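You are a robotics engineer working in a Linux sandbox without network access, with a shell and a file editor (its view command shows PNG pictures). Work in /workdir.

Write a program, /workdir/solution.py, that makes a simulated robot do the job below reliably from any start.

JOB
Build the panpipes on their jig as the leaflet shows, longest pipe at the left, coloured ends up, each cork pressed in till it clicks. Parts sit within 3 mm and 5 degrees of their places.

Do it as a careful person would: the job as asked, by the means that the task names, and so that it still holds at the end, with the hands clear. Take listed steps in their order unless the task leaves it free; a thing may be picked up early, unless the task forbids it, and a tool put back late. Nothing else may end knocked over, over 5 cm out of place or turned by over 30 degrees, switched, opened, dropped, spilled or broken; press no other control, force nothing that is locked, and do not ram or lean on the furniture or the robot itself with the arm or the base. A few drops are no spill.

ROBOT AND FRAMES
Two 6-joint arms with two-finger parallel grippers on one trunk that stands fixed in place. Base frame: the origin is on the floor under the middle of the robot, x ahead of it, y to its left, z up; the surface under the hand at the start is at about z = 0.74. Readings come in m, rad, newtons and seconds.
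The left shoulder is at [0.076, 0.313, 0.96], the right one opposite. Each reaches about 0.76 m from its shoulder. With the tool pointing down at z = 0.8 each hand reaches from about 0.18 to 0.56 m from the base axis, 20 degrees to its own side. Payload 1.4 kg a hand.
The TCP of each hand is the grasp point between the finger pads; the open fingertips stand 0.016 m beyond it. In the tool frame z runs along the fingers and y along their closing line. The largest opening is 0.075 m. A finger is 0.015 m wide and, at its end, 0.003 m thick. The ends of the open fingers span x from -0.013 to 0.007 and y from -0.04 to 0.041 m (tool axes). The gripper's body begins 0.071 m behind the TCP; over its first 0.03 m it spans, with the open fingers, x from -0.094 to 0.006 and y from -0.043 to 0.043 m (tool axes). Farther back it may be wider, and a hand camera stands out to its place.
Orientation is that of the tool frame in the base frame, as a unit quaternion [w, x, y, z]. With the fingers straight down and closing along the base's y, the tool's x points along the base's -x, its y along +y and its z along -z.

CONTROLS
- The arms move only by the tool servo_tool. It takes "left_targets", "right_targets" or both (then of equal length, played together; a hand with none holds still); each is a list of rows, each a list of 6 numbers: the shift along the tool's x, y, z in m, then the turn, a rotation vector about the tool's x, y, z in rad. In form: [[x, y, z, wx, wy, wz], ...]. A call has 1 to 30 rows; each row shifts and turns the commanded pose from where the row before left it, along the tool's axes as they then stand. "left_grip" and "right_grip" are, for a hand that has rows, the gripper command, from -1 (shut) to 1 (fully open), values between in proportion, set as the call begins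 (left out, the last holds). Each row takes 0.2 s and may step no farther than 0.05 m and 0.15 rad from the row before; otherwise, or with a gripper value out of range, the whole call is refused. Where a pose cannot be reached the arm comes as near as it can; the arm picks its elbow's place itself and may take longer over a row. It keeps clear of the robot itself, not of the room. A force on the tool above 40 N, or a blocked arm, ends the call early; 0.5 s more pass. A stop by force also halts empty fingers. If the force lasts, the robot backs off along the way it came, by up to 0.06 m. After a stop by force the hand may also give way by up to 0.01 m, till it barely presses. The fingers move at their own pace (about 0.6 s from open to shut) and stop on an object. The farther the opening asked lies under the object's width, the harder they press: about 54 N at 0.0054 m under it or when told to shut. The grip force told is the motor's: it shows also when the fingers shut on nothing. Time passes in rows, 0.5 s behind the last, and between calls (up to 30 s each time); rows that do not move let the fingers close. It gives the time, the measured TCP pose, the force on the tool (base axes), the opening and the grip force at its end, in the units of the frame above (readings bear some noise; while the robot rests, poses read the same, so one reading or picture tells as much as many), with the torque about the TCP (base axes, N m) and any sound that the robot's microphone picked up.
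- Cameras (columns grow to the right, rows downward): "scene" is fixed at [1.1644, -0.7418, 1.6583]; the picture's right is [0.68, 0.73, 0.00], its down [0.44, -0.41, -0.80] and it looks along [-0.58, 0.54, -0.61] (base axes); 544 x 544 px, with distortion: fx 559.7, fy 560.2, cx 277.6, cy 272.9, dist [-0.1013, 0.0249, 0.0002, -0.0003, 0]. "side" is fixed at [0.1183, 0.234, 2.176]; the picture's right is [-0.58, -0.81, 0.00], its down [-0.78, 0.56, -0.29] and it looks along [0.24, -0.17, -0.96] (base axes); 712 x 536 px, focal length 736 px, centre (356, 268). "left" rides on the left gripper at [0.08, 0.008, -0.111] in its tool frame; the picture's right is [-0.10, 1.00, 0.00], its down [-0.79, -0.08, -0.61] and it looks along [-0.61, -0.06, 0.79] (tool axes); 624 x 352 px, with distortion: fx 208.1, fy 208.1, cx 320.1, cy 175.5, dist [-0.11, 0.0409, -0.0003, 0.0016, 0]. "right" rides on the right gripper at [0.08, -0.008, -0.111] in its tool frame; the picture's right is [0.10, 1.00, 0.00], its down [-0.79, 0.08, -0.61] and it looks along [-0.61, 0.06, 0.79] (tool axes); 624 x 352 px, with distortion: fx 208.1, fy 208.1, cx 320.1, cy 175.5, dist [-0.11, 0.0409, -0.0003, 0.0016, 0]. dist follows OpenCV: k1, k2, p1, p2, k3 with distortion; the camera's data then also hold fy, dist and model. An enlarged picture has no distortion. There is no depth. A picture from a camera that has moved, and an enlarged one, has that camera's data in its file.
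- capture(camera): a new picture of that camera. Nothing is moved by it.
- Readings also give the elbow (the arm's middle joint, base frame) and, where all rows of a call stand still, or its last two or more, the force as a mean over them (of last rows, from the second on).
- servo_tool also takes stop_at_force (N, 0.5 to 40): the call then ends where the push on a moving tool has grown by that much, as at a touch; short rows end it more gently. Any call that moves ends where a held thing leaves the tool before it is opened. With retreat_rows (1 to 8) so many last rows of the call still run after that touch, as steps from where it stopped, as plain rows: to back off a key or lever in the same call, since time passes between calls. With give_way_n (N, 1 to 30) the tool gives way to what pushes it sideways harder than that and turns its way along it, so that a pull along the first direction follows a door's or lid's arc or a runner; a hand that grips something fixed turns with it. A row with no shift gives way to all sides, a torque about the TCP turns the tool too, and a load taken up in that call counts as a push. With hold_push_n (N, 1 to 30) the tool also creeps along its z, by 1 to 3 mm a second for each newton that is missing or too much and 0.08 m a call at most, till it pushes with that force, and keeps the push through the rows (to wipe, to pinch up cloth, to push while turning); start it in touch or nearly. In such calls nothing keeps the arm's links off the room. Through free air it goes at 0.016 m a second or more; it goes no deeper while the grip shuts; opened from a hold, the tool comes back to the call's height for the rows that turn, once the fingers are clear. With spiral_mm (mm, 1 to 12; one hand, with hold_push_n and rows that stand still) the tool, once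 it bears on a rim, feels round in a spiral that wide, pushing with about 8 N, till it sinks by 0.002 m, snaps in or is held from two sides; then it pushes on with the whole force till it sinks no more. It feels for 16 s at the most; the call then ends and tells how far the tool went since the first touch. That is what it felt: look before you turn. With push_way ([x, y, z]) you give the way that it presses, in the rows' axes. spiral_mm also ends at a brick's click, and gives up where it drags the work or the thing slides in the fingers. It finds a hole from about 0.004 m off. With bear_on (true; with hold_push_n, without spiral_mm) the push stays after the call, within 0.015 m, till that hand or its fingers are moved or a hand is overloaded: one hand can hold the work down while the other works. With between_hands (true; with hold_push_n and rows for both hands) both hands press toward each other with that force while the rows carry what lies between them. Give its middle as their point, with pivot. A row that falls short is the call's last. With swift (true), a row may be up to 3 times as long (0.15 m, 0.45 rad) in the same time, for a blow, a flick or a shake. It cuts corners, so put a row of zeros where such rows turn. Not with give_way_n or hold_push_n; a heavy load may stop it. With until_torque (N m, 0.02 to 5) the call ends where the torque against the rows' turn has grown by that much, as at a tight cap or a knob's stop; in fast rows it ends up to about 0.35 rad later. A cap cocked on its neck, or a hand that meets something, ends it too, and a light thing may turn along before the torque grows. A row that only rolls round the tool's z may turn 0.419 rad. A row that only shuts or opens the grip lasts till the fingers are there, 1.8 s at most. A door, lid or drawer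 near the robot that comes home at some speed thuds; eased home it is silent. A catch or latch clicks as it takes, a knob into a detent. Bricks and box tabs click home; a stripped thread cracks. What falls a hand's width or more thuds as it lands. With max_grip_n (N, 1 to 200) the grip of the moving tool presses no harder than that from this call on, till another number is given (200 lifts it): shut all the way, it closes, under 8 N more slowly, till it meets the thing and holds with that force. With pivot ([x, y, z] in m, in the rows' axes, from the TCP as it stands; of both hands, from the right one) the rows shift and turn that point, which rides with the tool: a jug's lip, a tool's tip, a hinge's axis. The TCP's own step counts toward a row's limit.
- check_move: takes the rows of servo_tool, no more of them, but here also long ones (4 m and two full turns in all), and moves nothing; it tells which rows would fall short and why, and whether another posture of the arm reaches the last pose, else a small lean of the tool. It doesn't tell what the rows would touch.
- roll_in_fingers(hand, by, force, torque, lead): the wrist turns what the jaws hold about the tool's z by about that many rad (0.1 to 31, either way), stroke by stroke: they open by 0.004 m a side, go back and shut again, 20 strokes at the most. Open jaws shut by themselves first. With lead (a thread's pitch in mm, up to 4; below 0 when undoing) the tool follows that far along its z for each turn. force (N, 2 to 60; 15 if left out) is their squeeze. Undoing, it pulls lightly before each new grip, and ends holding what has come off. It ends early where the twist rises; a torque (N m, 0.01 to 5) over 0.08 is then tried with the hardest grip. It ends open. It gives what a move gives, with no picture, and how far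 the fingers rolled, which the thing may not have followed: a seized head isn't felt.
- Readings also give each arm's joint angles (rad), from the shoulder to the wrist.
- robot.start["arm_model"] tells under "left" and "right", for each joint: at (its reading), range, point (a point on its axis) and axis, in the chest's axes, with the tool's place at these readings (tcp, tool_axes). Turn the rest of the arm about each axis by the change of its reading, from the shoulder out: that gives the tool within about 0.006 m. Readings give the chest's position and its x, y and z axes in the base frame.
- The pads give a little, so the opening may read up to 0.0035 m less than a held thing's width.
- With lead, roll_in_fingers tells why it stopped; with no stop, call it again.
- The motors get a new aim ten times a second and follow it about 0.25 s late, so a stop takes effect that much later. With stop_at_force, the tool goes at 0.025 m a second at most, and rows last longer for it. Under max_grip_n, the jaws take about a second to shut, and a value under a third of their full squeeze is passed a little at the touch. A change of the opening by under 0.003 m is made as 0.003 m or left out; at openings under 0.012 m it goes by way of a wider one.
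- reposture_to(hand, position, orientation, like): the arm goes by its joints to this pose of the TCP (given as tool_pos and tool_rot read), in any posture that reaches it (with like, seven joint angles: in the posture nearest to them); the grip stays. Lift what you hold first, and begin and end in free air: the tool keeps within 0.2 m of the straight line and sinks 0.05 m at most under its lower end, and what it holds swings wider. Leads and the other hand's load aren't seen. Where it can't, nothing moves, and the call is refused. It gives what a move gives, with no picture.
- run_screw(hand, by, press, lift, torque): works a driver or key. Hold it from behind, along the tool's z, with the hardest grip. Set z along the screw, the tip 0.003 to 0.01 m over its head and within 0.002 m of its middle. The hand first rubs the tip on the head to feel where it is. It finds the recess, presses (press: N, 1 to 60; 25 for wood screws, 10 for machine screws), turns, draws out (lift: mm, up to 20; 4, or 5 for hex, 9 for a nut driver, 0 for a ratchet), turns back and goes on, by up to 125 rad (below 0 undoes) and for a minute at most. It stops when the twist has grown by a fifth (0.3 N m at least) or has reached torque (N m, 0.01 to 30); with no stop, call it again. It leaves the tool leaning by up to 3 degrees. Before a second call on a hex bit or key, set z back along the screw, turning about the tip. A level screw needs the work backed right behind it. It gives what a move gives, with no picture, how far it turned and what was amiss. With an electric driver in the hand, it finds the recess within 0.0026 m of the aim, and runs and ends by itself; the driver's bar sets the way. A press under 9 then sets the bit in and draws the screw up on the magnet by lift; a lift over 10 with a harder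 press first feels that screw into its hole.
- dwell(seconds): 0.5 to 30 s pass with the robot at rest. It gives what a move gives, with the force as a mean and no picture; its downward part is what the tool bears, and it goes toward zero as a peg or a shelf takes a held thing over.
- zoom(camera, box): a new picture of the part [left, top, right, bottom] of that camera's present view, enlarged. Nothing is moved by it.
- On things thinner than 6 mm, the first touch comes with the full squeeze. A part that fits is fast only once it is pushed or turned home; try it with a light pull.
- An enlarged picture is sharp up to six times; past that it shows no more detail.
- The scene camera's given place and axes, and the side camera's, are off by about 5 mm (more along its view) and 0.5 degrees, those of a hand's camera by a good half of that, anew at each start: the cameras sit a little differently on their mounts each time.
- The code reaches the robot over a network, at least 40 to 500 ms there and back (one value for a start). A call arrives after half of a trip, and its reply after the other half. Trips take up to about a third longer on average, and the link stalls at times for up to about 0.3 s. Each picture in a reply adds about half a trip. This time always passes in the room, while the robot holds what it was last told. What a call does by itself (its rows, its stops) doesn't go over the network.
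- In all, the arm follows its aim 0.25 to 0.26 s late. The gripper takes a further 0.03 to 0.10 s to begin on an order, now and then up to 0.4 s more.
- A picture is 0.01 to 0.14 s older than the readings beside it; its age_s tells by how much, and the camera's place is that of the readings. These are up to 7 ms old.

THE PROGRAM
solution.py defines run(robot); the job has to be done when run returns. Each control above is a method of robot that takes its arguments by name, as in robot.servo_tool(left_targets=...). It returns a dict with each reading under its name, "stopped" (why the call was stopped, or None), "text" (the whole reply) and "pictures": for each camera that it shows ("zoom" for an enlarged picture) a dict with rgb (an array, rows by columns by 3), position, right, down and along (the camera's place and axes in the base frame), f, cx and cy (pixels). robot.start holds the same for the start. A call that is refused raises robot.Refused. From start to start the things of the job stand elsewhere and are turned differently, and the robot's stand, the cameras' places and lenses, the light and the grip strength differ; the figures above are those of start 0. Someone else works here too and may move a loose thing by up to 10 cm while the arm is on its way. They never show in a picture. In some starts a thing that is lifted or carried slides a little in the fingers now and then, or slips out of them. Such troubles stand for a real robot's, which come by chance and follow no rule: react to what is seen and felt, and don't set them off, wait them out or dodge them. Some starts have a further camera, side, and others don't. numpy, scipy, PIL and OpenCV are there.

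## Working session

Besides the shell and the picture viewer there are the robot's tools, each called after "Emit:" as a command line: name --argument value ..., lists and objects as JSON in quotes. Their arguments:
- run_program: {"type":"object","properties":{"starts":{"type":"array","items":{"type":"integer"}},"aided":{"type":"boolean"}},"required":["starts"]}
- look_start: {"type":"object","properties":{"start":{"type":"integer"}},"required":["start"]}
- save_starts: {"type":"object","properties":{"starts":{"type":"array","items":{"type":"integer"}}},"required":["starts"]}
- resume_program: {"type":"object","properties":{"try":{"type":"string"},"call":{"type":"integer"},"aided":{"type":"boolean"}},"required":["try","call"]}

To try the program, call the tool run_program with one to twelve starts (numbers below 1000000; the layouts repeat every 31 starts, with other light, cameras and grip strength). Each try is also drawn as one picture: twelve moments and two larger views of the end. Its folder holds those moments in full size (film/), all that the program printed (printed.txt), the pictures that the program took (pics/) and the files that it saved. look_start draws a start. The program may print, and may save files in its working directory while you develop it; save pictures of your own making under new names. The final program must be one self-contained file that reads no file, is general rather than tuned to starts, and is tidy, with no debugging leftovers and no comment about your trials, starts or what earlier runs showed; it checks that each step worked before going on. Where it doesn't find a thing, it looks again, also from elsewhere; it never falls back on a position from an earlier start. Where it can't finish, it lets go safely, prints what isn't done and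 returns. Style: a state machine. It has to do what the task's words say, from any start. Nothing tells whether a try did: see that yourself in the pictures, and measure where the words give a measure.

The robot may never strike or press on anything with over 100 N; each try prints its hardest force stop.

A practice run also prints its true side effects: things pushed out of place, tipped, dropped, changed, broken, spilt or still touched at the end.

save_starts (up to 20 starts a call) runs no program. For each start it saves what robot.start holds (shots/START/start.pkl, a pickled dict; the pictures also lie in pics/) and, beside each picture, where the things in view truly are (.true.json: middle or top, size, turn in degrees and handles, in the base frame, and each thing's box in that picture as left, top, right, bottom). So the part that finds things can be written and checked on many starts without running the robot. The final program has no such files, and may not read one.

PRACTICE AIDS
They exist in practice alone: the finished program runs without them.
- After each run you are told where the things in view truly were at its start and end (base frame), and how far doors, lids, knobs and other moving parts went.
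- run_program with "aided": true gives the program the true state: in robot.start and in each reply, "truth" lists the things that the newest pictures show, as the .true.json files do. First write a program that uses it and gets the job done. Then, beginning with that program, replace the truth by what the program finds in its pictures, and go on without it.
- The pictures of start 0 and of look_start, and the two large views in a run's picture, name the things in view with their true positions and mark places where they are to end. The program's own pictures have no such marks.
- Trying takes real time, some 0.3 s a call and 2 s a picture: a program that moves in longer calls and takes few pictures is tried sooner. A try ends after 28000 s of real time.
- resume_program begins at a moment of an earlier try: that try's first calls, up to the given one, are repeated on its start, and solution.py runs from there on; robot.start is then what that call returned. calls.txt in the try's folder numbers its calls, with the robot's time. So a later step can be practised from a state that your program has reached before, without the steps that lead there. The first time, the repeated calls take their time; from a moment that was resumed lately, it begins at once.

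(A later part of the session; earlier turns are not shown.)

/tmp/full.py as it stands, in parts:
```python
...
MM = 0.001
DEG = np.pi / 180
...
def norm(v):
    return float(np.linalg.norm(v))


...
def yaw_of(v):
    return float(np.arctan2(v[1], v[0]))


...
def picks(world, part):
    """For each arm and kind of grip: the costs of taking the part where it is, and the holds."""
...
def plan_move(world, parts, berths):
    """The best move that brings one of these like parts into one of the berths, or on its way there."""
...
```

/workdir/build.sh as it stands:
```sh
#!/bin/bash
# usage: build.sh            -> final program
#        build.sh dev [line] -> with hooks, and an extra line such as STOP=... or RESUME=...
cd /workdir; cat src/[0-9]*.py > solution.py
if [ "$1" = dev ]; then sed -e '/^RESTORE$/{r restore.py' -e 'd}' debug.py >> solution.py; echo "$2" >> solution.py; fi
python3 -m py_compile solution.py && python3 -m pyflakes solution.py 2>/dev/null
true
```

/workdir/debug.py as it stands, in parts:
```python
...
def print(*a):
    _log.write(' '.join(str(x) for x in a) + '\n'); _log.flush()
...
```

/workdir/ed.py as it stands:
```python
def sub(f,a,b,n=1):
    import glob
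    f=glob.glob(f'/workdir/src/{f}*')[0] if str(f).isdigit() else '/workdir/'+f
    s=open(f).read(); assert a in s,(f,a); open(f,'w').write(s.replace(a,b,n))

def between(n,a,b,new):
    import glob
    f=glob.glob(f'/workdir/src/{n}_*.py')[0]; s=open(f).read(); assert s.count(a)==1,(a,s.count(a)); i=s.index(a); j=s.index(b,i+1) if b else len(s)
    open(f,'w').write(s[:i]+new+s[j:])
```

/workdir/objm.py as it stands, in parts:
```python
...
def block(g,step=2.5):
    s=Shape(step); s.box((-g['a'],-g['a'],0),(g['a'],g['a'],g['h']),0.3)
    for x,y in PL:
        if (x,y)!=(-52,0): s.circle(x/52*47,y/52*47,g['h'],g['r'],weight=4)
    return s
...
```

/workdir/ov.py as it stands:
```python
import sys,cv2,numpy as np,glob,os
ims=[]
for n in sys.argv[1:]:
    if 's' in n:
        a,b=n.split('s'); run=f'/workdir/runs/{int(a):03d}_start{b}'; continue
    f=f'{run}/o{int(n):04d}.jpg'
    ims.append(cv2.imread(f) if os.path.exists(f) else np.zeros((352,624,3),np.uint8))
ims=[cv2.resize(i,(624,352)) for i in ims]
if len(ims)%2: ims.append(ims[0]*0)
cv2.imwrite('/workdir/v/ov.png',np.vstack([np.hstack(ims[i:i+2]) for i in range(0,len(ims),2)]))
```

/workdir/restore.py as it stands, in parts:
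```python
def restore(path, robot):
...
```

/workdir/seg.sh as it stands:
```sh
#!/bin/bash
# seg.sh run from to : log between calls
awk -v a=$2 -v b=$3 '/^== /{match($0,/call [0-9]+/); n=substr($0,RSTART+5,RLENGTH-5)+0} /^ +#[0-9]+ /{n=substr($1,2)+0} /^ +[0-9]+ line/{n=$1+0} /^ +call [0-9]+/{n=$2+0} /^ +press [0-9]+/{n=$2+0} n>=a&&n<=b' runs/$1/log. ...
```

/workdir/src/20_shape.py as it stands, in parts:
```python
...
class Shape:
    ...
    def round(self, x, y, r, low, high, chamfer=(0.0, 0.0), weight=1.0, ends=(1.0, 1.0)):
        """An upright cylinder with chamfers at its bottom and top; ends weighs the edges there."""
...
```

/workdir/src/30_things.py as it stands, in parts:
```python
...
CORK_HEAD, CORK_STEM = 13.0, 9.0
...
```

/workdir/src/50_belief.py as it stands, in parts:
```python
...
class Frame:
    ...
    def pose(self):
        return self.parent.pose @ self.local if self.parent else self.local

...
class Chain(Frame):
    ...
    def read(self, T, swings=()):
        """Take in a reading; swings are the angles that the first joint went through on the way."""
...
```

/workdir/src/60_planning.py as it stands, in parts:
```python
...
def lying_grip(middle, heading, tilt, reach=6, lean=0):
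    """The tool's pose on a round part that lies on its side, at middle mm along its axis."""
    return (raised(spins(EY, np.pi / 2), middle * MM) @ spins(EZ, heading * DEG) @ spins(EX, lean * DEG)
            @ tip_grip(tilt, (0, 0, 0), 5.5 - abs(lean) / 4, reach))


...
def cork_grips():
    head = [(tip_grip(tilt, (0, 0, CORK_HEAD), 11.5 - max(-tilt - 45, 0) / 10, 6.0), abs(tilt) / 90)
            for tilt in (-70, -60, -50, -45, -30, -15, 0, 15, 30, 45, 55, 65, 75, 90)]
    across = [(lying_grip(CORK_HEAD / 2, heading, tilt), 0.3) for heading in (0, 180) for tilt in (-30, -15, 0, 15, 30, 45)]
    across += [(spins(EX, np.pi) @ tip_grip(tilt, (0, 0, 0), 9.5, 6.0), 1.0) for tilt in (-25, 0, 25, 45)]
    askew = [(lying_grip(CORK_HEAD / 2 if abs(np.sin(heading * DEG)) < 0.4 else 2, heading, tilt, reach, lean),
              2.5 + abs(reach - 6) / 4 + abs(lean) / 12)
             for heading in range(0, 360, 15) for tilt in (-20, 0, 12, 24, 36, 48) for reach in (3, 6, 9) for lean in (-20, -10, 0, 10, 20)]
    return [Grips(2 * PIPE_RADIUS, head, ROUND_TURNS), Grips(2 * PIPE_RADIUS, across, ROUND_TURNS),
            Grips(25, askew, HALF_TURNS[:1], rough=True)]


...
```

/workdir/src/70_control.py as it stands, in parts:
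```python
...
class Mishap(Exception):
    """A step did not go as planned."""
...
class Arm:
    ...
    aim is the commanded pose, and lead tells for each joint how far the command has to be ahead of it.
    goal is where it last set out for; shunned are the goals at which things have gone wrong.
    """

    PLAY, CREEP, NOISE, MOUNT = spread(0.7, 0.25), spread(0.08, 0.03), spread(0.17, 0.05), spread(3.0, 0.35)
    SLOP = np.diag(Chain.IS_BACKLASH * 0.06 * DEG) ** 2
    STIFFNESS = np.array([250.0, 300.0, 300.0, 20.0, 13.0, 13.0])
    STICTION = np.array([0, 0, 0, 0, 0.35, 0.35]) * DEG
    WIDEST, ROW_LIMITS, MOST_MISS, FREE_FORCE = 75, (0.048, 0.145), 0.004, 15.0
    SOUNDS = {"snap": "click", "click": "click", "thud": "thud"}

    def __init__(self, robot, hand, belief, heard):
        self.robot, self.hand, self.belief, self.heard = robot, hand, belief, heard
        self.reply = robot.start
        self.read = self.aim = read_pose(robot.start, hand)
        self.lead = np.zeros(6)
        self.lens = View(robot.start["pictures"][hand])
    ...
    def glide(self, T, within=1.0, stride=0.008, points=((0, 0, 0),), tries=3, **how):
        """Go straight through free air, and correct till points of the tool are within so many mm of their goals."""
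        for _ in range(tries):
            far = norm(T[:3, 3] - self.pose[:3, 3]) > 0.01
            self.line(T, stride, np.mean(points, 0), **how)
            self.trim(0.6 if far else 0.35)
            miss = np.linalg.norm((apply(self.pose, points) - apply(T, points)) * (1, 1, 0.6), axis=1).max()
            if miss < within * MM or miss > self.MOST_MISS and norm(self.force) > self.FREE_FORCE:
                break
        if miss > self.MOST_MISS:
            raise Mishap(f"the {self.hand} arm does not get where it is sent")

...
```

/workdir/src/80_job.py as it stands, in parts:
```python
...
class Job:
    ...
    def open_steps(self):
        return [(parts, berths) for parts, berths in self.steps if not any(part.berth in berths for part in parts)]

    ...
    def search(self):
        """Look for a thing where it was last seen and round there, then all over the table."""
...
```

```bash
cd /workdir && python3 - <<'E'
from ed import *
sub(60,"""    across = [(lying_grip(CORK_HEAD / 2, heading, tilt), 0.3) for heading in (0, 180) for tilt in (-30, -15, 0, 15, 30, 45)]""",
"""    across = [(lying_grip(CORK_HEAD / 2, heading, tilt, reach), price)
              for heading in (0, 180) for tilt in (-30, -15, 0, 15, 30, 45) for reach, price in ((6, 0.3), (3.5, 0.6))]""")
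E
./build.sh dev; python3 - <<'E'
import re,glob,numpy as np
def vec(s): return np.array([float(x) for x in s.split()])
rows=[]
for f in sorted(glob.glob('/workdir/runs/039_*/log.txt')+glob.glob('/workdir/runs/04*/log.txt')):
    st=None
    for l in open(f):
        if l.startswith('=='): st=l.split()[1]
        if ' line ' in l and st in('approach','grasp'):
            e=vec(re.search(r'err \[(.*?)\]',l).group(1)); F=vec(re.search(r'F \[(.*?)\]',l).group(1))
            if np.linalg.norm(F)>7.5: rows.append((f.split('/')[3],st,l.split()[0],e,F))
print(len(rows))
for r in rows[:30]: print(*r)
E
```

```text
66
039_start93 approach 200 [-0.4 -0.5 -0.2] [-9.   0.5 -1.2]
039_start93 grasp 446 [0.3 0.1 0.3] [-7.4  8.   0.7]
039_start93 grasp 607 [-0.2 -0.4 -1.4] [ 6.5 -5.8 -0.4]
039_start94 grasp 128 [ 0.5 -0.1 -0.2] [-8.7  2.1 -1.7]
039_start94 approach 159 [ 0.1 -0.6 -0.3] [-7.8  0.7 -1.5]
039_start97 approach 209 [-0.1  0.3  0.1] [ 6.1  7.2 -0.5]
039_start99 grasp 381 [ 2.2 -0.3  2.6] [-7.2  2.3 -0.4]
040_start101 approach 617 [ 0.5 -0.5  0.1] [-7.9  5.2  0.1]
040_start101 approach 671 [-0.2 -0.1 -0. ] [ 7.4  2.3 -1.3]
040_start103 approach 230 [-0.3  1.4  0.7] [3.4 6.7 0.2]
040_start103 approach 301 [ 0.3 -0.4 -1.5] [ 4.1  9.8 -1.6]
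040_start105 approach 93 [0.1 0.2 0.8] [-10.5  -1.   -2.4]
040_start107 grasp 27 [ 0.1 -0.1  0.3] [ 7.9 -2.  -0.7]
041_start110 approach 520 [ 0.1 -0.4 -0.2] [-5.5  6.3  1.7]
041_start110 grasp 809 [ 0.2  0.4 -0. ] [-7.  -3.   1.2]
041_start111 grasp 185 [-0.2 -0.2  1. ] [-7.6  0.  -3.1]
041_start111 approach 248 [ 0.1 -0.4  0.5] [-5.5 -8.6  2.2]
041_start111 approach 398 [-0.   0.  -1.8] [-7.7  2.2  1.5]
041_start112 approach 25 [ 0.6 -0.7 -1.3] [-8.3  1.7 -0.2]
041_start112 approach 28 [-0.1 -0.9  1.2] [ 9.1 -1.5 -1.4]
041_start112 grasp 32 [-1.5 -0.5 -2.5] [ 7.5 -1.7  0.9]
041_start113 grasp 389 [ 0.6  0.1 -1. ] [ 5.4  7.9 -1.5]
041_start113 approach 874 [-0.3  1.7  7.9] [ 3.1 -1.7  7.7]
041_start113 approach 875 [-0.5  1.8  6.2] [ 2.9 -4.1 12.6]
041_start113 approach 876 [-0.6  2.   5.8] [ 4.2 -5.  13.8]
041_start114 approach 16 [-0.3  0.1 -1. ] [ 8.3 -3.4 -1.9]
041_start116 approach 29 [ 0.8 -0.8  0.9] [ 9.6  1.1 -2.4]
041_start116 grasp 381 [-0.4  0.9  2.4] [-6.3 -1.9  4.6]
041_start116 approach 759 [ 0.4  0.7 -0.5] [-10.6  -1.6   1.3]
042_start117 grasp 724 [ 1.4  0.1 -0.2] [-8.2 -4.2  1. ]
```

```bash
cd /workdir && python3 - <<'E'
import re,glob,numpy as np
def vec(s): return np.array([float(x) for x in s.split()])
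rows=[];allz=[]
for f in sorted(glob.glob('/workdir/runs/039_*/log.txt')+glob.glob('/workdir/runs/04*/log.txt')):
    st=None
    for l in open(f):
        if l.startswith('=='): st=l.split()[1]
        if l.startswith('##'): m=l.split()[1]
        if ' line ' in l and st in('approach','grasp','insert'):
            e=vec(re.search(r'err \[(.*?)\]',l).group(1)); F=vec(re.search(r'F \[(.*?)\]',l).group(1))
            if st!='insert': allz.append(F[2])
            if F[2]>7 and np.linalg.norm(e*(1,1,.6))>2: rows.append((f.split('/')[3],m,st,l.split()[0],l.split()[2],e,F))
print(len(rows),np.histogram(allz,[-99,-7,-5,-3,3,5,7,99])[0])
for r in rows[:40]: print(*r)
E
```

```text
27 [   0    0    7 5603   18    1   13]
039_start100 cork insert 677 h=-1.2 [-0.5 -1.4  2.5] [-3.9  0.2 11.5]
040_start106 cork insert 834 h=-1.2 [ 0.2 -1.7  2.3] [-5.7 -3.5  9.6]
040_start107 cork insert 685 h=-1.2 [0.7 0.5 3.2] [-2.7 -4.8 10. ]
040_start107 cork insert 707 h=15.0 [-1.8  9.8 12.8] [-0.3 -0.7 12. ]
040_start107 cork insert 708 h=15.0 [ 1.1 10.8 11. ] [ 0.7  0.4 12.1]
040_start107 cork insert 709 h=15.0 [1.5 9.5 9.2] [-2.9 -3.3 12.5]
041_start111 cork insert 787 h=-1.2 [-0.6  1.4  2.3] [-1.8 -1.7  7.6]
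041_start113 cork approach 874 err [-0.3  1.7  7.9] [ 3.1 -1.7  7.7]
041_start113 cork approach 875 err [-0.5  1.8  6.2] [ 2.9 -4.1 12.6]
041_start113 cork approach 876 err [-0.6  2.   5.8] [ 4.2 -5.  13.8]
042_start121 cork insert 837 h=-1.2 [-0.9  0.6  3.9] [2.1 2.  8.7]
042_start122 cork insert 606 h=-1.2 [-0.5  0.7  3.3] [-0.3  0.8  7.9]
042_start138 cork insert 721 h=-1.2 [1.3 0.1 3.9] [-0.5  3.9  9.3]
043_start142 pipe insert 406 h=20.5 [-0.9  0.   3.6] [-1.2  0.1  7.7]
043_start142 pipe insert 424 h=20.0 [-0.7 -0.8  5.1] [ 0.7  3.2 12.1]
043_start142 pipe insert 445 h=20.1 [-1.   1.1  3.5] [-0.3 -0.5  7.3]
043_start142 pipe insert 446 h=13.5 [-0.6  4.2  8.3] [-4.2 -2.6 19.2]
043_start144 cork grasp 801 err [-0.9  2.2  5.4] [-0.9 -3.  14.4]
043_start144 cork grasp 802 err [-1.1  1.8  4.8] [-4.4 -4.9 18. ]
043_start144 cork grasp 803 err [-1.1  1.7  4.3] [-3.3 -6.1 20.6]
043_start144 cork approach 819 err [-1.   0.9  4.4] [-1.9 -2.6  8.8]
043_start144 cork approach 820 err [-0.8  0.7  3.8] [ 0.  -5.1 11.7]
043_start144 cork approach 821 err [-0.8  0.7  3.5] [-1.2 -6.2 14. ]
043_start144 cork grasp 822 err [-2.2  2.8  8.7] [ -1.1 -10.6  21. ]
043_start144 cork approach 838 err [-1.3  1.9  7. ] [-3.  -3.5  8.5]
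043_start144 cork approach 839 err [-1.   2.2  6.1] [-2.5 -4.7 11.4]
043_start144 cork approach 840 err [-1.1  2.   5.6] [ 0.3 -5.  14.4]
```

```bash
cd /workdir && python3 - <<'E'
from ed import *
sub(70,"""            if miss < within * MM or miss > self.MOST_MISS and norm(self.force) > self.FREE_FORCE:
                break
""","""            if miss > self.MOST_MISS / 2 and norm(self.force / self.FRICTION) > 1:
                raise Mishap(f"the {self.hand} hand meets something on its way")
            if miss < within * MM:
                break
""")
sub(70,"WIDEST, ROW_LIMITS, MOST_MISS, FREE_FORCE = 75, (0.048, 0.145), 0.004, 15.0","WIDEST, ROW_LIMITS, MOST_MISS, FRICTION = 75, (0.048, 0.145), 0.004, (16.0, 16.0, 7.5)")
E
grep -n FREE_FORCE src/*; ./build.sh dev
```

```text
(no output)
```

Emit:
run_program --starts '[173,175,176,200,124,127,131,152]'

```text
start 173: the program ran to its end; ended at 1499 s after 913 calls; force stops 0; side effects: none; picture: runs/044_start173/film.png
truly, at the start (base frame, m): plain band middle [0.677, 0.045, 0.748], turned 75.0 degrees; strap band middle [0.575, -0.008, 0.748], turned -76.0 degrees; cane pipe middle [0.534, 0.294, 0.838], turned -120.0 degrees; cane pipe middle [0.508, 0.249, 0.829], turned -120.0 degrees; cane pipe middle [0.56, 0.339, 0.821], turned -120.0 degrees; cane pipe middle [0.516, 0.365, 0.81], turned -120.0 degrees; cane pipe middle [0.463, 0.276, 0.804], turned -120.0 degrees; cane pipe middle [0.444, 0.347, 0.797], turned -120.0 degrees; cane pipe middle [0.418, 0.302, 0.792], turned -120.0 degrees; cane pipe middle [0.471, 0.392, 0.788], turned -120.0 degrees; tuning cork middle [0.482, -0.107, 0.749], turned 12.0 degrees; tuning cork middle [0.434, -0.215, 0.76], turned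 -90.0 degrees; tuning cork middle [0.428, -0.312, 0.749], turned 171.0 degrees; tuning cork middle [0.481, -0.168, 0.76], turned -90.0 degrees; tuning cork middle [0.481, -0.262, 0.76], turned -90.0 degrees; tuning cork middle [0.598, -0.155, 0.749], turned -174.0 degrees
truly, at the end (base frame, m): plain band middle [0.46, 0.029, 0.778], turned 90.0 degrees; strap band middle [0.46, 0.03, 0.81], turned -90.0 degrees; cane pipe middle [0.46, 0.103, 0.846], turned -160.0 degrees; cane pipe middle [0.46, 0.082, 0.837], turned -170.0 degrees; cane pipe middle [0.46, 0.061, 0.829], turned -170.0 degrees; cane pipe middle [0.46, 0.04, 0.819], turned -120.0 degrees; cane pipe middle [0.46, 0.019, 0.812], turned -79.0 degrees; cane pipe middle [0.46, -0.002, 0.805], turned -125.0 degrees; cane pipe middle [0.46, -0.022, 0.801], turned -114.0 degrees; cane pipe middle [0.46, -0.043, 0.796], turned -115.0 degrees; tuning cork middle [0.46, 0.082, 0.916], turned 167.0 degrees; tuning cork middle [0.46, 0.103, 0.934], turned -110.0 degrees; tuning cork middle [0.46, 0.019, 0.867], turned -110.0 degrees; tuning cork middle [0.461, 0.061, 0.9], turned -49.0 degrees; tuning cork middle [0.46, 0.04, 0.879], turned 30.0 degrees; tuning cork middle [0.46, -0.022, 0.843], turned -98.0 degrees
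calls 913 real 2170s cpu 146s mem 227/428 open 0 clicked 8 unseen []
735 search cork

start 175: the program ran to its end; ended at 1578 s after 921 calls; force stops 0; side effects: none; picture: runs/044_start175/film.png
truly, at the start (base frame, m): plain band middle [0.255, 0.194, 0.748], turned -108.0 degrees; strap band middle [0.322, -0.047, 0.748], turned -107.0 degrees; cane pipe middle [0.599, 0.316, 0.838], turned -86.0 degrees; cane pipe middle [0.602, 0.265, 0.829], turned -86.0 degrees; cane pipe middle [0.595, 0.368, 0.821], turned -86.0 degrees; cane pipe middle [0.543, 0.365, 0.81], turned -86.0 degrees; cane pipe middle [0.55, 0.261, 0.804], turned -86.0 degrees; cane pipe middle [0.495, 0.31, 0.797], turned -86.0 degrees; cane pipe middle [0.498, 0.258, 0.792], turned -86.0 degrees; cane pipe middle [0.492, 0.362, 0.788], turned -86.0 degrees; tuning cork middle [0.414, -0.068, 0.749], turned 161.0 degrees; tuning cork middle [0.443, -0.21, 0.76], turned -90.0 degrees; tuning cork middle [0.391, -0.232, 0.749], turned -63.0 degrees; tuning cork middle [0.478, -0.109, 0.749], turned 11.0 degrees; tuning cork middle [0.481, -0.289, 0.749], turned 103.0 degrees; tuning cork middle [0.529, -0.083, 0.749], turned 125.0 degrees
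truly, at the end (base frame, m): plain band middle [0.46, 0.03, 0.778], turned -90.0 degrees; strap band middle [0.461, 0.03, 0.81], turned -90.0 degrees; cane pipe middle [0.46, 0.103, 0.846], turned 166.0 degrees; cane pipe middle [0.46, 0.082, 0.837], turned 169.0 degrees; cane pipe middle [0.46, 0.061, 0.829], turned 154.0 degrees; cane pipe middle [0.46, 0.04, 0.819], turned -130.0 degrees; cane pipe middle [0.46, 0.019, 0.812], turned -170.0 degrees; cane pipe middle [0.46, -0.002, 0.805], turned -57.0 degrees; cane pipe middle [0.46, -0.022, 0.801], turned -60.0 degrees; cane pipe middle [0.46, -0.044, 0.797], turned -60.0 degrees; tuning cork middle [0.46, -0.022, 0.843], turned -69.0 degrees; tuning cork middle [0.46, 0.062, 0.9], turned 30.0 degrees; tuning cork middle [0.46, 0.103, 0.934], turned 92.0 degrees; tuning cork middle [0.46, -0.044, 0.835], turned 54.0 degrees; tuning cork middle [0.46, 0.082, 0.916], turned -91.0 degrees; tuning cork middle [0.46, 0.019, 0.867], turned -81.0 degrees
calls 921 real 2211s cpu 174s mem 217/376 open 0 clicked 8 unseen []
10 search plain band
21 approach: the plain band is not where it was
22 search plain band
720 approach: the fingers have no room at the cork

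start 176: the program ran to its end; ended at 1404 s after 720 calls; force stops 0; side effects: none; picture: runs/044_start176/film.png
truly, at the start (base frame, m): plain band middle [0.602, 0.05, 0.748], turned -180.0 degrees; strap band middle [0.4, 0.137, 0.748], turned -94.0 degrees; cane pipe middle [0.571, 0.323, 0.838], turned -95.0 degrees; cane pipe middle [0.567, 0.271, 0.829], turned -95.0 degrees; cane pipe middle [0.576, 0.375, 0.821], turned -95.0 degrees; cane pipe middle [0.525, 0.38, 0.81], turned -95.0 degrees; cane pipe middle [0.515, 0.276, 0.804], turned -95.0 degrees; cane pipe middle [0.468, 0.333, 0.797], turned -95.0 degrees; cane pipe middle [0.463, 0.281, 0.792], turned -95.0 degrees; cane pipe middle [0.473, 0.385, 0.788], turned -95.0 degrees; tuning cork middle [0.393, -0.138, 0.749], turned 33.0 degrees; tuning cork middle [0.401, -0.184, 0.749], turned 79.0 degrees; tuning cork middle [0.383, -0.239, 0.749], turned 141.0 degrees; tuning cork middle [0.471, -0.085, 0.749], turned -117.0 degrees; tuning cork middle [0.467, -0.28, 0.749], turned 102.0 degrees; tuning cork middle [0.567, -0.109, 0.749], turned 77.0 degrees
truly, at the end (base frame, m): plain band middle [0.46, 0.08, 0.778], turned 90.0 degrees; strap band middle [0.46, 0.08, 0.81], turned -90.0 degrees; cane pipe middle [0.46, 0.153, 0.846], turned 179.0 degrees; cane pipe middle [0.46, 0.132, 0.837], turned -171.0 degrees; cane pipe middle [0.46, 0.111, 0.829], turned -179.0 degrees; cane pipe middle [0.46, 0.091, 0.819], turned -90.0 degrees; cane pipe middle [0.46, 0.069, 0.812], turned -180.0 degrees; cane pipe middle [0.46, 0.048, 0.805], turned 160.0 degrees; cane pipe middle [0.46, 0.027, 0.801], turned -61.0 degrees; cane pipe middle [0.46, 0.006, 0.796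], turned -160.0 degrees; tuning cork middle [0.46, 0.09, 0.88], turned -71.0 degrees; tuning cork middle [0.459, 0.111, 0.901], turned -101.0 degrees; tuning cork middle [0.46, 0.132, 0.917], turned -91.0 degrees; tuning cork middle [0.471, -0.085, 0.749], turned -117.0 degrees; tuning cork middle [0.46, 0.153, 0.935], turned -100.0 degrees; tuning cork middle [0.567, -0.109, 0.749], turned 77.0 degrees
calls 720 real 1982s cpu 168s mem 199/546 open 3 clicked 0 unseen []
676 carry: the right arm was stopped: stopped in row 21 (right hand): the held thing left the tool; t
678 search cork
686 approach: the fingers have no room at the cork
686 choose: no hand can take the cork
688 search cork
690 choose: no hand can take the cork
692 choose: no hand can take the cork
694 choose: no hand can take the cork
697 choose: no hand can take the cork
700 choose: no hand can take the cork
702 choose: no hand can take the cork
704 search cork
706 choose: no hand can take the cork
708 search cork

start 200: the program ran to its end; ended at 1328 s after 850 calls; force stops 0; side effects: none; picture: runs/044_start200/film.png
truly, at the start (base frame, m): plain band middle [0.569, 0.102, 0.748], turned -89.0 degrees; strap band middle [0.635, 0.152, 0.748], turned -87.0 degrees; cane pipe middle [0.421, 0.299, 0.838], turned -65.0 degrees; cane pipe middle [0.443, 0.252, 0.829], turned -65.0 degrees; cane pipe middle [0.4, 0.346, 0.821], turned -65.0 degrees; cane pipe middle [0.352, 0.324, 0.81], turned -65.0 degrees; cane pipe middle [0.396, 0.23, 0.804], turned -65.0 degrees; cane pipe middle [0.327, 0.255, 0.797], turned -65.0 degrees; cane pipe middle [0.349, 0.208, 0.792], turned -65.0 degrees; cane pipe middle [0.305, 0.302, 0.788], turned -65.0 degrees; tuning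 cork middle [0.372, -0.128, 0.76], turned -79.0 degrees; tuning cork middle [0.38, -0.174, 0.76], turned -79.0 degrees; tuning cork middle [0.443, -0.281, 0.749], turned 53.0 degrees; tuning cork middle [0.418, -0.119, 0.76], turned -79.0 degrees; tuning cork middle [0.5, -0.299, 0.749], turned -41.0 degrees; tuning cork middle [0.597, -0.109, 0.749], turned -37.0 degrees
truly, at the end (base frame, m): plain band middle [0.46, 0.08, 0.778], turned -90.0 degrees; strap band middle [0.461, 0.08, 0.81], turned -90.0 degrees; cane pipe middle [0.46, 0.153, 0.846], turned -160.0 degrees; cane pipe middle [0.46, 0.132, 0.837], turned 140.0 degrees; cane pipe middle [0.46, 0.111, 0.829], turned -140.0 degrees; cane pipe middle [0.46, 0.09, 0.819], turned -90.0 degrees; cane pipe middle [0.46, 0.069, 0.812], turned 180.0 degrees; cane pipe middle [0.46, 0.048, 0.805], turned -43.0 degrees; cane pipe middle [0.46, 0.027, 0.801], turned -41.0 degrees; cane pipe middle [0.46, 0.006, 0.796], turned -27.0 degrees; tuning cork middle [0.46, 0.09, 0.879], turned -90.0 degrees; tuning cork middle [0.46, 0.153, 0.934], turned -60.0 degrees; tuning cork middle [0.46, 0.132, 0.916], turned -89.0 degrees; tuning cork middle [0.46, 0.069, 0.867], turned -40.0 degrees; tuning cork middle [0.46, 0.111, 0.9], turned -68.0 degrees; tuning cork middle [0.46, 0.006, 0.835], turned -59.0 degrees
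calls 850 real 1990s cpu 137s mem 230/261 open 0 clicked 8 unseen []
728 approach: the cork lies the other way round

start 124: the program ran to its end; ended at 1535 s after 930 calls; force stops 0; side effects: none; picture: runs/044_start124/film.png
truly, at the start (base frame, m): plain band middle [0.327, 0.029, 0.748], turned 47.0 degrees; strap band middle [0.598, 0.108, 0.748], turned -131.0 degrees; cane pipe middle [0.612, 0.31, 0.838], turned -98.0 degrees; cane pipe middle [0.605, 0.259, 0.829], turned -98.0 degrees; cane pipe middle [0.619, 0.362, 0.821], turned -98.0 degrees; cane pipe middle [0.568, 0.369, 0.81], turned -98.0 degrees; cane pipe middle [0.554, 0.266, 0.804], turned -98.0 degrees; cane pipe middle [0.509, 0.324, 0.797], turned -98.0 degrees; cane pipe middle [0.502, 0.273, 0.792], turned -98.0 degrees; cane pipe middle [0.516, 0.376, 0.788], turned -98.0 degrees; tuning cork middle [0.45, -0.076, 0.749], turned 116.0 degrees; tuning cork middle [0.443, -0.16, 0.76], turned -90.0 degrees; tuning cork middle [0.439, -0.251, 0.749], turned 9.0 degrees; tuning cork middle [0.504, -0.071, 0.749], turned 151.0 degrees; tuning cork middle [0.477, -0.263, 0.749], turned 122.0 degrees; tuning cork middle [0.635, -0.143, 0.749], turned -48.0 degrees
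truly, at the end (base frame, m): plain band middle [0.46, 0.08, 0.778], turned -90.0 degrees; strap band middle [0.46, 0.08, 0.81], turned -90.0 degrees; cane pipe middle [0.46, 0.153, 0.846], turned 180.0 degrees; cane pipe middle [0.46, 0.132, 0.837], turned 180.0 degrees; cane pipe middle [0.46, 0.111, 0.829], turned -140.0 degrees; cane pipe middle [0.46, 0.09, 0.819], turned 0.0 degrees; cane pipe middle [0.46, 0.069, 0.812], turned 180.0 degrees; cane pipe middle [0.46, 0.049, 0.805], turned 81.0 degrees; cane pipe middle [0.46, 0.027, 0.801], turned 99.0 degrees; cane pipe middle [0.46, 0.007, 0.796], turned 71.0 degrees; tuning cork middle [0.46, 0.007, 0.835], turned -92.0 degrees; tuning cork middle [0.46, 0.154, 0.934], turned -89.0 degrees; tuning cork middle [0.46, 0.111, 0.9], turned -69.0 degrees; tuning cork middle [0.46, 0.069, 0.867], turned -172.0 degrees; tuning cork middle [0.46, 0.132, 0.916], turned -90.0 degrees; tuning cork middle [0.46, 0.049, 0.852], turned -60.0 degrees
calls 930 real 2121s cpu 155s mem 192/381 open 0 clicked 8 unseen []
645 approach: the cork is not where it was
645 search cork
684 approach: the cork lies the other way round

start 127: the program ran to its end; ended at 1379 s after 877 calls; force stops 0; side effects: none; picture: runs/044_start127/film.png
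truly, at the start (base frame, m): plain band middle [0.349, 0.237, 0.748], turned -89.0 degrees; strap band middle [0.588, 0.104, 0.748], turned 51.0 degrees; cane pipe middle [0.583, 0.301, 0.838], turned -114.0 degrees; cane pipe middle [0.561, 0.254, 0.829], turned -114.0 degrees; cane pipe middle [0.604, 0.348, 0.821], turned -114.0 degrees; cane pipe middle [0.557, 0.37, 0.81], turned -114.0 degrees; cane pipe middle [0.514, 0.275, 0.804], turned -114.0 degrees; cane pipe middle [0.488, 0.344, 0.797], turned -114.0 degrees; cane pipe middle [0.466, 0.297, 0.792], turned -114.0 degrees; cane pipe middle [0.51, 0.392, 0.788], turned -114.0 degrees; tuning cork middle [0.423, -0.06, 0.749], turned 176.0 degrees; tuning cork middle [0.453, -0.168, 0.76], turned -87.0 degrees; tuning cork middle [0.456, -0.215, 0.76], turned -87.0 degrees; tuning cork middle [0.5, -0.066, 0.749], turned -44.0 degrees; tuning cork middle [0.492, -0.265, 0.749], turned -44.0 degrees; tuning cork middle [0.572, -0.096, 0.749], turned 24.0 degrees
truly, at the end (base frame, m): plain band middle [0.46, 0.08, 0.778], turned -90.0 degrees; strap band middle [0.46, 0.08, 0.81], turned 90.0 degrees; cane pipe middle [0.46, 0.153, 0.846], turned -140.0 degrees; cane pipe middle [0.46, 0.132, 0.837], turned -171.0 degrees; cane pipe middle [0.46, 0.111, 0.829], turned 180.0 degrees; cane pipe middle [0.46, 0.09, 0.819], turned -90.0 degrees; cane pipe middle [0.46, 0.07, 0.813], turned 180.0 degrees; cane pipe middle [0.46, 0.048, 0.805], turned 9.0 degrees; cane pipe middle [0.46, 0.028, 0.801], turned -90.0 degrees; cane pipe middle [0.46, 0.006, 0.796], turned -161.0 degrees; tuning cork middle [0.46, 0.028, 0.843], turned -88.0 degrees; tuning cork middle [0.46, 0.132, 0.916], turned -20.0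 degrees; tuning cork middle [0.46, 0.153, 0.934], turned -120.0 degrees; tuning cork middle [0.46, 0.07, 0.867], turned -58.0 degrees; tuning cork middle [0.46, 0.111, 0.9], turned -70.0 degrees; tuning cork middle [0.46, 0.006, 0.835], turned -91.0 degrees
calls 877 real 1979s cpu 147s mem 225/425 open 0 clicked 8 unseen []

start 131: the program ran to its end; ended at 1581 s after 912 calls; force stops 0; side effects: none; picture: runs/044_start131/film.png
truly, at the start (base frame, m): plain band middle [0.669, -0.01, 0.748], turned -56.0 degrees; strap band middle [0.682, 0.206, 0.748], turned 118.0 degrees; cane pipe middle [0.508, 0.274, 0.838], turned -98.0 degrees; cane pipe middle [0.501, 0.222, 0.829], turned -98.0 degrees; cane pipe middle [0.515, 0.325, 0.821], turned -98.0 degrees; cane pipe middle [0.464, 0.332, 0.81], turned -98.0 degrees; cane pipe middle [0.449, 0.229, 0.804], turned -98.0 degrees; cane pipe middle [0.405, 0.288, 0.797], turned -98.0 degrees; cane pipe middle [0.398, 0.236, 0.792], turned -98.0 degrees; cane pipe middle [0.412, 0.339, 0.788], turned -98.0 degrees; tuning cork middle [0.446, -0.146, 0.749], turned -139.0 degrees; tuning cork middle [0.438, -0.202, 0.749], turned 160.0 degrees; tuning cork middle [0.493, -0.257, 0.76], turned -90.0 degrees; tuning cork middle [0.559, -0.06, 0.749], turned 116.0 degrees; tuning cork middle [0.54, -0.257, 0.76], turned -90.0 degrees; tuning cork middle [0.639, -0.187, 0.749], turned -92.0 degrees
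truly, at the end (base frame, m): plain band middle [0.51, 0.03, 0.778], turned -90.0 degrees; strap band middle [0.51, 0.03, 0.81], turned 90.0 degrees; cane pipe middle [0.51, 0.103, 0.846], turned -113.0 degrees; cane pipe middle [0.51, 0.082, 0.837], turned -160.0 degrees; cane pipe middle [0.51, 0.062, 0.829], turned -150.0 degrees; cane pipe middle [0.51, 0.04, 0.819], turned -90.0 degrees; cane pipe middle [0.51, 0.019, 0.813], turned -59.0 degrees; cane pipe middle [0.51, -0.002, 0.805], turned -88.0 degrees; cane pipe middle [0.51, -0.022, 0.801], turned -59.0 degrees; cane pipe middle [0.51, -0.044, 0.796], turned -81.0 degrees; tuning cork middle [0.51, -0.002, 0.852], turned -63.0 degrees; tuning cork middle [0.51, 0.019, 0.867], turned -131.0 degrees; tuning cork middle [0.509, 0.103, 0.934], turned -121.0 degrees; tuning cork middle [0.51, -0.044, 0.835], turned -75.0 degrees; tuning cork middle [0.51, 0.082, 0.916], turned 0.0 degrees; tuning cork middle [0.51, -0.022, 0.843], turned -67.0 degrees
calls 912 real 2240s cpu 148s mem 193/372 open 0 clicked 8 unseen []

start 152: the program ran to its end; ended at 1731 s after 998 calls; force stops 0; side effects: none; picture: runs/044_start152/film.png
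truly, at the start (base frame, m): plain band middle [0.37, 0.01, 0.748], turned -104.0 degrees; strap band middle [0.678, 0.152, 0.748], turned -117.0 degrees; cane pipe middle [0.502, 0.33, 0.838], turned -56.0 degrees; cane pipe middle [0.531, 0.287, 0.829], turned -56.0 degrees; cane pipe middle [0.474, 0.374, 0.821], turned -56.0 degrees; cane pipe middle [0.43, 0.345, 0.81], turned -56.0 degrees; cane pipe middle [0.488, 0.258, 0.804], turned -56.0 degrees; cane pipe middle [0.416, 0.273, 0.797], turned -56.0 degrees; cane pipe middle [0.445, 0.229, 0.792], turned -56.0 degrees; cane pipe middle [0.387, 0.316, 0.788], turned -56.0 degrees; tuning cork middle [0.463, -0.084, 0.749], turned -102.0 degrees; tuning cork middle [0.493, -0.21, 0.76], turned -90.0 degrees; tuning cork middle [0.459, -0.26, 0.749], turned -178.0 degrees; tuning cork middle [0.577, -0.131, 0.749], turned 50.0 degrees; tuning cork middle [0.54, -0.257, 0.76], turned -90.0 degrees; tuning cork middle [0.636, -0.111, 0.749], turned 25.0 degrees
truly, at the end (base frame, m): plain band middle [0.51, 0.03, 0.778], turned -90.0 degrees; strap band middle [0.51, 0.029, 0.81], turned -90.0 degrees; cane pipe middle [0.51, 0.103, 0.846], turned -67.0 degrees; cane pipe middle [0.51, 0.082, 0.837], turned -84.0 degrees; cane pipe middle [0.51, 0.062, 0.829], turned -150.0 degrees; cane pipe middle [0.51, 0.04, 0.819], turned -90.0 degrees; cane pipe middle [0.51, 0.019, 0.812], turned -41.0 degrees; cane pipe middle [0.51, -0.002, 0.805], turned -33.0 degrees; cane pipe middle [0.51, -0.023, 0.801], turned -32.0 degrees; cane pipe middle [0.51, -0.044, 0.796], turned -22.0 degrees; tuning cork middle [0.51, -0.023, 0.843], turned -92.0 degrees; tuning cork middle [0.509, 0.103, 0.934], turned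 -130.0 degrees; tuning cork middle [0.51, 0.019, 0.867], turned -134.0 degrees; tuning cork middle [0.51, -0.044, 0.835], turned -95.0 degrees; tuning cork middle [0.51, 0.082, 0.916], turned -120.0 degrees; tuning cork middle [0.51, 0.062, 0.9], turned -80.0 degrees
calls 998 real 2458s cpu 156s mem 236/335 open 0 clicked 8 unseen []
```

```bash
cd /workdir; ./seg.sh 044_start176 660 720 150 | grep -v "^ #.* \(jig\|plain\|pipe \|cork block\)" | grep -v " line " | head -70; python3 ov.py 44s176 680 682 686 690
```

```text
 #660 cork 0.88/100 [-0.1 -2.8 -0.7 0.5 -0.3 0.0]
 follow cork True [-0.0 -2.1 -0.5 0.6 -0.0 -0.0]
 #660 cork 0.88/99 [0.0 -0.0 -0.0 0.0 -0.3 -0.0]
== choose (call 660, 1727s) mem 196/546
## cork at [358.4 18.2 749. ] cost 1.8 right w18 h138/t30 -> pipe 6 [458.9 48.7 850.3] 
== approach (call 660, 1728s) mem 198/546
 #663 cork 0.84/88 [-0.4 0.4 -0.5 -0.3 0.2 -0.0]
 #666 cork 0.69/84 [-0.2 0.1 -0.5 -0.3 0.4 0.0]
== grasp (call 669, 1748s) mem 198/546
 #675 cork 0.82/43 [0.2 -0.1 0.1 -0.3 0.7 -0.1]
== carry (call 675, 1760s) mem 198/546
 call 676 TEXT ['stopped in row 21 (right hand): the held thing left the tool; the commanded pose is now the measured one']
!! MISHAP the right arm was stopped: stopped in row 21 (right hand): the held thing left the tool; the commanded pose is now the measured one
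== recover (call 676, 1769s) mem 198/546
== choose (call 678, 1771s) mem 198/546
== search (call 678, 1771s) mem 198/546
 #682 find cork 0.80/95 
 at [414.8 24.1 763. ] yaw -29 3.3s
== choose (call 682, 1788s) mem 198/546
## cork at [414.8 24.1 763. ] cost 8.1 right w25 h84/t55 -> table [ 378. -113.2 749. ] DETOUR
== approach (call 682, 1791s) mem 197/546
 #686 cork 0.79/99 [-0.1 0.6 0.8 0.2 0.1 0.0]
 follow cork True [-2.3 -3.9 11.1 -1.8 -0.7 0.0]
!! MISHAP the fingers have no room at the cork
== choose (call 686, 1811s) mem 197/546
!! MISHAP no hand can take the cork
== recover (call 686, 1815s) mem 196/546
 #688 cork 0.69/89 [-0.3 -2.4 -1.0 -0.8 0.5 -0.0]
 follow cork True [-0.1 -2.2 -0.9 -0.9 0.0 0.0]
 #688 cork 0.69/90 BAD [-0.1 -0.0 -0.1 0.0 0.5 -0.0]
== choose (call 688, 1826s) mem 196/546
== search (call 688, 1826s) mem 196/546
 #690 find cork 0.74/62 
 at [ 566.8 -107.7 749. ] yaw -104 1.5s
== choose (call 690, 1833s) mem 196/546
!! MISHAP no hand can take the cork
== recover (call 690, 1836s) mem 193/546
 #692 cork 0.73/91 [-0.2 0.5 0.3 0.6 0.4 -0.0]
 #692 cork 0.74/92 [-0.2 0.0 -0.1 0.1 0.4 -0.0]
== choose (call 692, 1844s) mem 193/546
!! MISHAP no hand can take the cork
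== recover (call 692, 1847s) mem 200/546
 #694 cork 0.74/69 [-0.1 -0.3 -0.4 -1.4 0.2 -0.0]
 #694 cork 0.74/69 [-0.1 0.1 -0.2 -0.2 0.2 -0.0]
== choose (call 694, 1857s) mem 200/546
!! MISHAP no hand can take the cork
== recover (call 694, 1860s) mem 194/546
 #697 cork 0.72/98 [-0.5 1.0 1.1 -0.4 0.2 0.1]
 follow cork True [-0.4 0.9 1.0 -0.2 0.1 0.0]
 #697 cork 0.73/98 [-0.1 0.4 0.3 -0.2 0.1 -0.1]
== choose (call 697, 1874s) mem 194/546
!! MISHAP no hand can take the cork
== recover (call 697, 1877s) mem 199/546
 #700 cork 0.92/91 [-0.2 -0.1 0.3 -0.5 0.5 0.0]
 #700 cork 0.92/91 [-0.2 -0.0 0.0 -0.3 0.5 0.0]
== choose (call 700, 1891s) mem 199/546
!! MISHAP no hand can take the cork
== recover (call 700, 1895s) mem 192/546
 #702 cork 0.76/86 [-0.0 0.1 0.1 0.1 0.4 -0.0]
 #702 cork 0.76/86 [-0.0 0.1 0.0 0.1 0.4 -0.0]
== choose (call 702, 1902s) mem 192/546
!! MISHAP no hand can take the cork
== recover (call 702, 1905s) mem 200/546
 #704 cork 0.60/86 [0.1 0.1 -0.2 0.3 0.3 0.0]
 #704 cork 0.60/86 BAD [-0.0 0.1 -0.1 0.2 0.3 -0.0]
== choose (call 704, 1915s) mem 200/546
== search (call 704, 1915s) mem 200/546
 #706 cork 0.35/63 BAD [0.3 0.2 0.0 -0.5 -0.1 0.0]
 #706 cork 0.34/56 BAD [0.3 0.0 -0.0 -0.5 -0.0 -0.0]
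 #706 find cork 0.94/35 
```

View /workdir/v/ov.png

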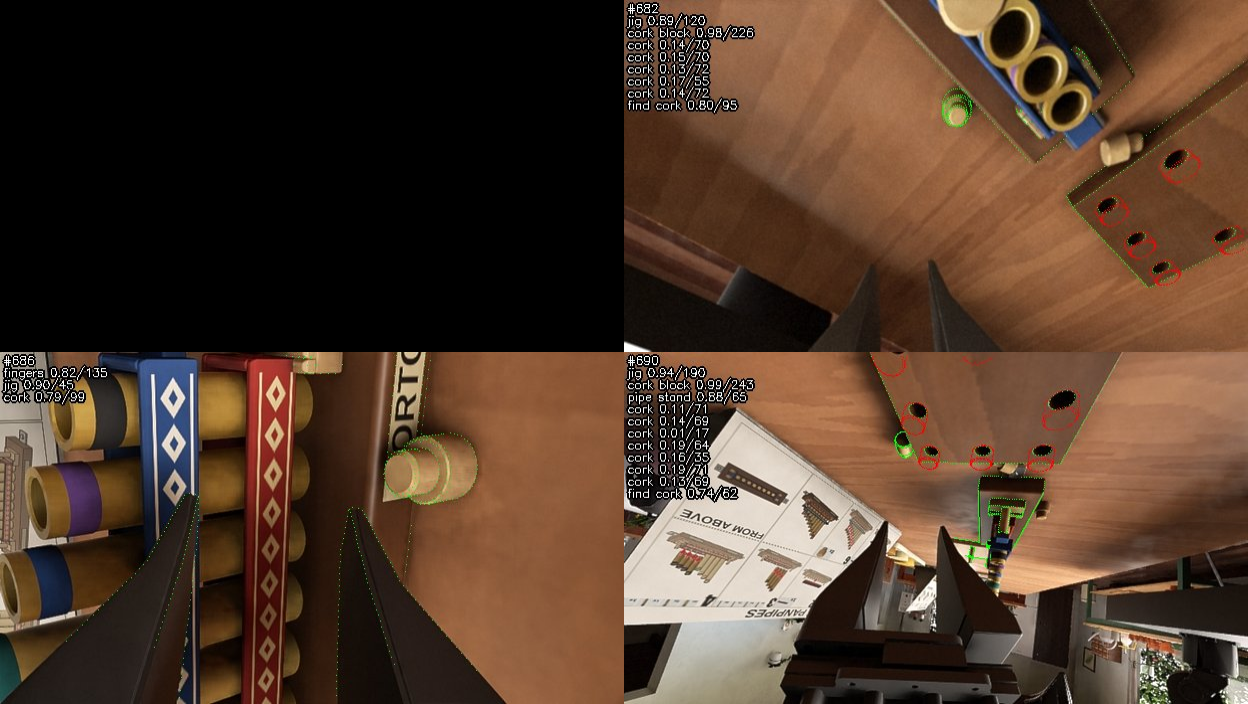

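```bash
cd /workdir && cat > t28.py <<'E'
import sys,glob,time
exec(''.join(open(f).read() for f in sorted(glob.glob('src/[0-9]*.py')))); exec(open('restore.py').read())
np.set_printoptions(precision=1,suppress=True,linewidth=200)
for ck in sys.argv[1:]:
    job=restore(ck,object()); w=job.world
    print(ck,'block',w.block.middle*1000,yaw_of(w.block.pose[:3,0])/DEG,'jig',w.jig.middle*1000)
    loose=[c for c in w.corks if c.known and not c.placed]
    for c in loose:
        print(c.middle*1000,'axis',c.pose[:3,2],c.parent and c.parent.name,[(a.hand,g.width,round(float(x.min()),1),int(np.isfinite(x).sum())) for a,g,x,h in picks(w,c)])
    t=time.time(); m=plan_move(w,loose,job.open_steps()[0][1]); print('plan',m.cost,m.part and m.part.middle*1000,m.grips and m.grips.width,round(time.time()-t,1))
E
python3 t28.py runs/044_start176/ck0686.pkl runs/044_start176/ck0690.pkl; grep -A1 "find cork" runs/044_start176/log.txt | grep -v "^--" | sed 's/ sd.*//' | paste - - | head -16;  grep "^## cork" runs/043_start145/log.txt | tail -6; grep "^## cork" runs/041_start114/log.txt | tail -6
```

```text
runs/044_start176/ck0686.pkl block [ 489.  -159.4  749. ] -0.11540700034137362 jig [459.   80.4 770.8]
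[412.6  20.1 751.9] axis [ 0.  0. -1.] None [('left', 18.0, inf, 0), ('left', 18.0, 1.0, 2), ('left', 25, inf, 0), ('right', 18.0, inf, 0), ('right', 18.0, 1.0, 2), ('right', 25, inf, 0)]
[469.9 -83.7 749. ] axis [-0.9  0.4  0. ] None [('left', 18.0, inf, 0), ('left', 18.0, inf, 0), ('left', 25, inf, 0), ('right', 18.0, inf, 0), ('right', 18.0, inf, 0), ('right', 25, 3.6, 14)]
[ 563.9 -108.3  749. ] axis [-0.2 -1.  -0. ] None [('left', 18.0, inf, 0), ('left', 18.0, inf, 0), ('left', 25, 5.5, 2), ('right', 18.0, inf, 0), ('right', 18.0, inf, 0), ('right', 25, 4.4, 13)]
plan inf None None 3.0
runs/044_start176/ck0690.pkl block [ 488.9 -159.4  749.1] -0.10471293356716237 jig [459.   80.4 770.8]
[412.6  20.1 751.9] axis [ 0.  0. -1.] None [('left', 18.0, inf, 0), ('left', 18.0, 1.0, 2), ('left', 25, inf, 0), ('right', 18.0, inf, 0), ('right', 18.0, 1.0, 2), ('right', 25, inf, 0)]
[470.  -83.6 749. ] axis [-0.9  0.4  0. ] None [('left', 18.0, inf, 0), ('left', 18.0, inf, 0), ('left', 25, inf, 0), ('right', 18.0, inf, 0), ('right', 18.0, inf, 0), ('right', 25, 3.6, 16)]
[ 566.8 -107.7  749. ] axis [-0.2 -1.  -0. ] None [('left', 18.0, inf, 0), ('left', 18.0, inf, 0), ('left', 25, 4.8, 4), ('right', 18.0, inf, 0), ('right', 18.0, inf, 0), ('right', 25, 3.3, 36)]
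plan inf None None 3.1
   #8 find cork block 0.87/383 	      at [ 490.1 -157.3  749. ] yaw 0 6.6s
   #11 find cork 0.95/95 	      at [ 385.1 -236.3  749. ] yaw -39 1.1s
   #11 find cork 0.94/99 	      at [ 591.1 -254.7  749. ] yaw 34 0.6s
   #11 find cork 0.93/84 	      at [472.7 -80.8 749. ] yaw 156 0.5s
   #11 find cork 0.92/88 	      at [ 402.6 -180.2  749. ] yaw -98 0.4s
   #11 find cork 0.90/92 	      at [ 469.9 -276.8  749. ] yaw -77 0.4s
   #11 find cork 0.84/47 	      at [ 567.1 -104.6  749. ] yaw -102 0.4s
   #11 find cork 0.78/96 	      at [ 394.9 -134.5  749. ] yaw -148 0.3s
   #682 find cork 0.80/95 	      at [414.8  24.1 763. ] yaw -29 3.3s
   #690 find cork 0.74/62 	      at [ 566.8 -107.7  749. ] yaw -104 1.5s
   #706 find cork 0.94/35 	      at [ 565.7 -108.   749. ] yaw -99 1.7s
   #714 find cork 0.75/53 	      at [ 565.5 -108.4  749. ] yaw -96 1.5s
## cork at [ 587.6 -259.2  749. ] cost 4.0 right w18 h35/t15 -> table [ 394.7 -319.4  749. ] DETOUR
## cork at [ 395.6 -322.1  749. ] cost 1.7 right w18 h-91/t35 -> pipe 6 [460.3  48.4 850.3] 
## cork at [470.5 -84.3 749. ] cost 7.5 right w25 h96/t12 -> table [361.6  84.2 749. ] DETOUR
## cork at [360.8  85.8 749. ] cost 1.7 right w18 h-22/t40 -> pipe 7 [459.9  27.3 841.3] 
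## cork at [ 564.  -108.9  749. ] cost 8.3 right w25 h4/t16 -> table [359.2   4.2 749. ] DETOUR
## cork at [360.6   1.3 749. ] cost 1.7 right w18 h64/t40 -> pipe 8 [458.9   7.1 833.2] 
## cork at [ 580.6 -269.3  749. ] cost 4.4 right w18 h32/t30 -> table [ 387.6 -311.1  749. ] DETOUR
## cork at [ 389.9 -307.4  749. ] cost 2.1 right w18 h73/t25 -> pipe 6 [457.2  39.  850.2] 
## cork at [465.9 -93.6 749. ] cost 7.0 right w25 h93/t12 -> table [ 489.5 -297.9  749. ] DETOUR
## cork at [ 487.8 -296.5  749. ] cost 1.7 right w18 h-21/t40 -> pipe 7 [456.7  17.9 841.3] 
## cork at [ 559.6 -119.7  749. ] cost 8.0 right w25 h3/t16 -> table [ 384.3 -156.5  749. ] DETOUR
## cork at [ 385.8 -157.4  749. ] cost 1.7 right w18 h95/t40 -> pipe 8 [455.9  -3.  833.3] 
```

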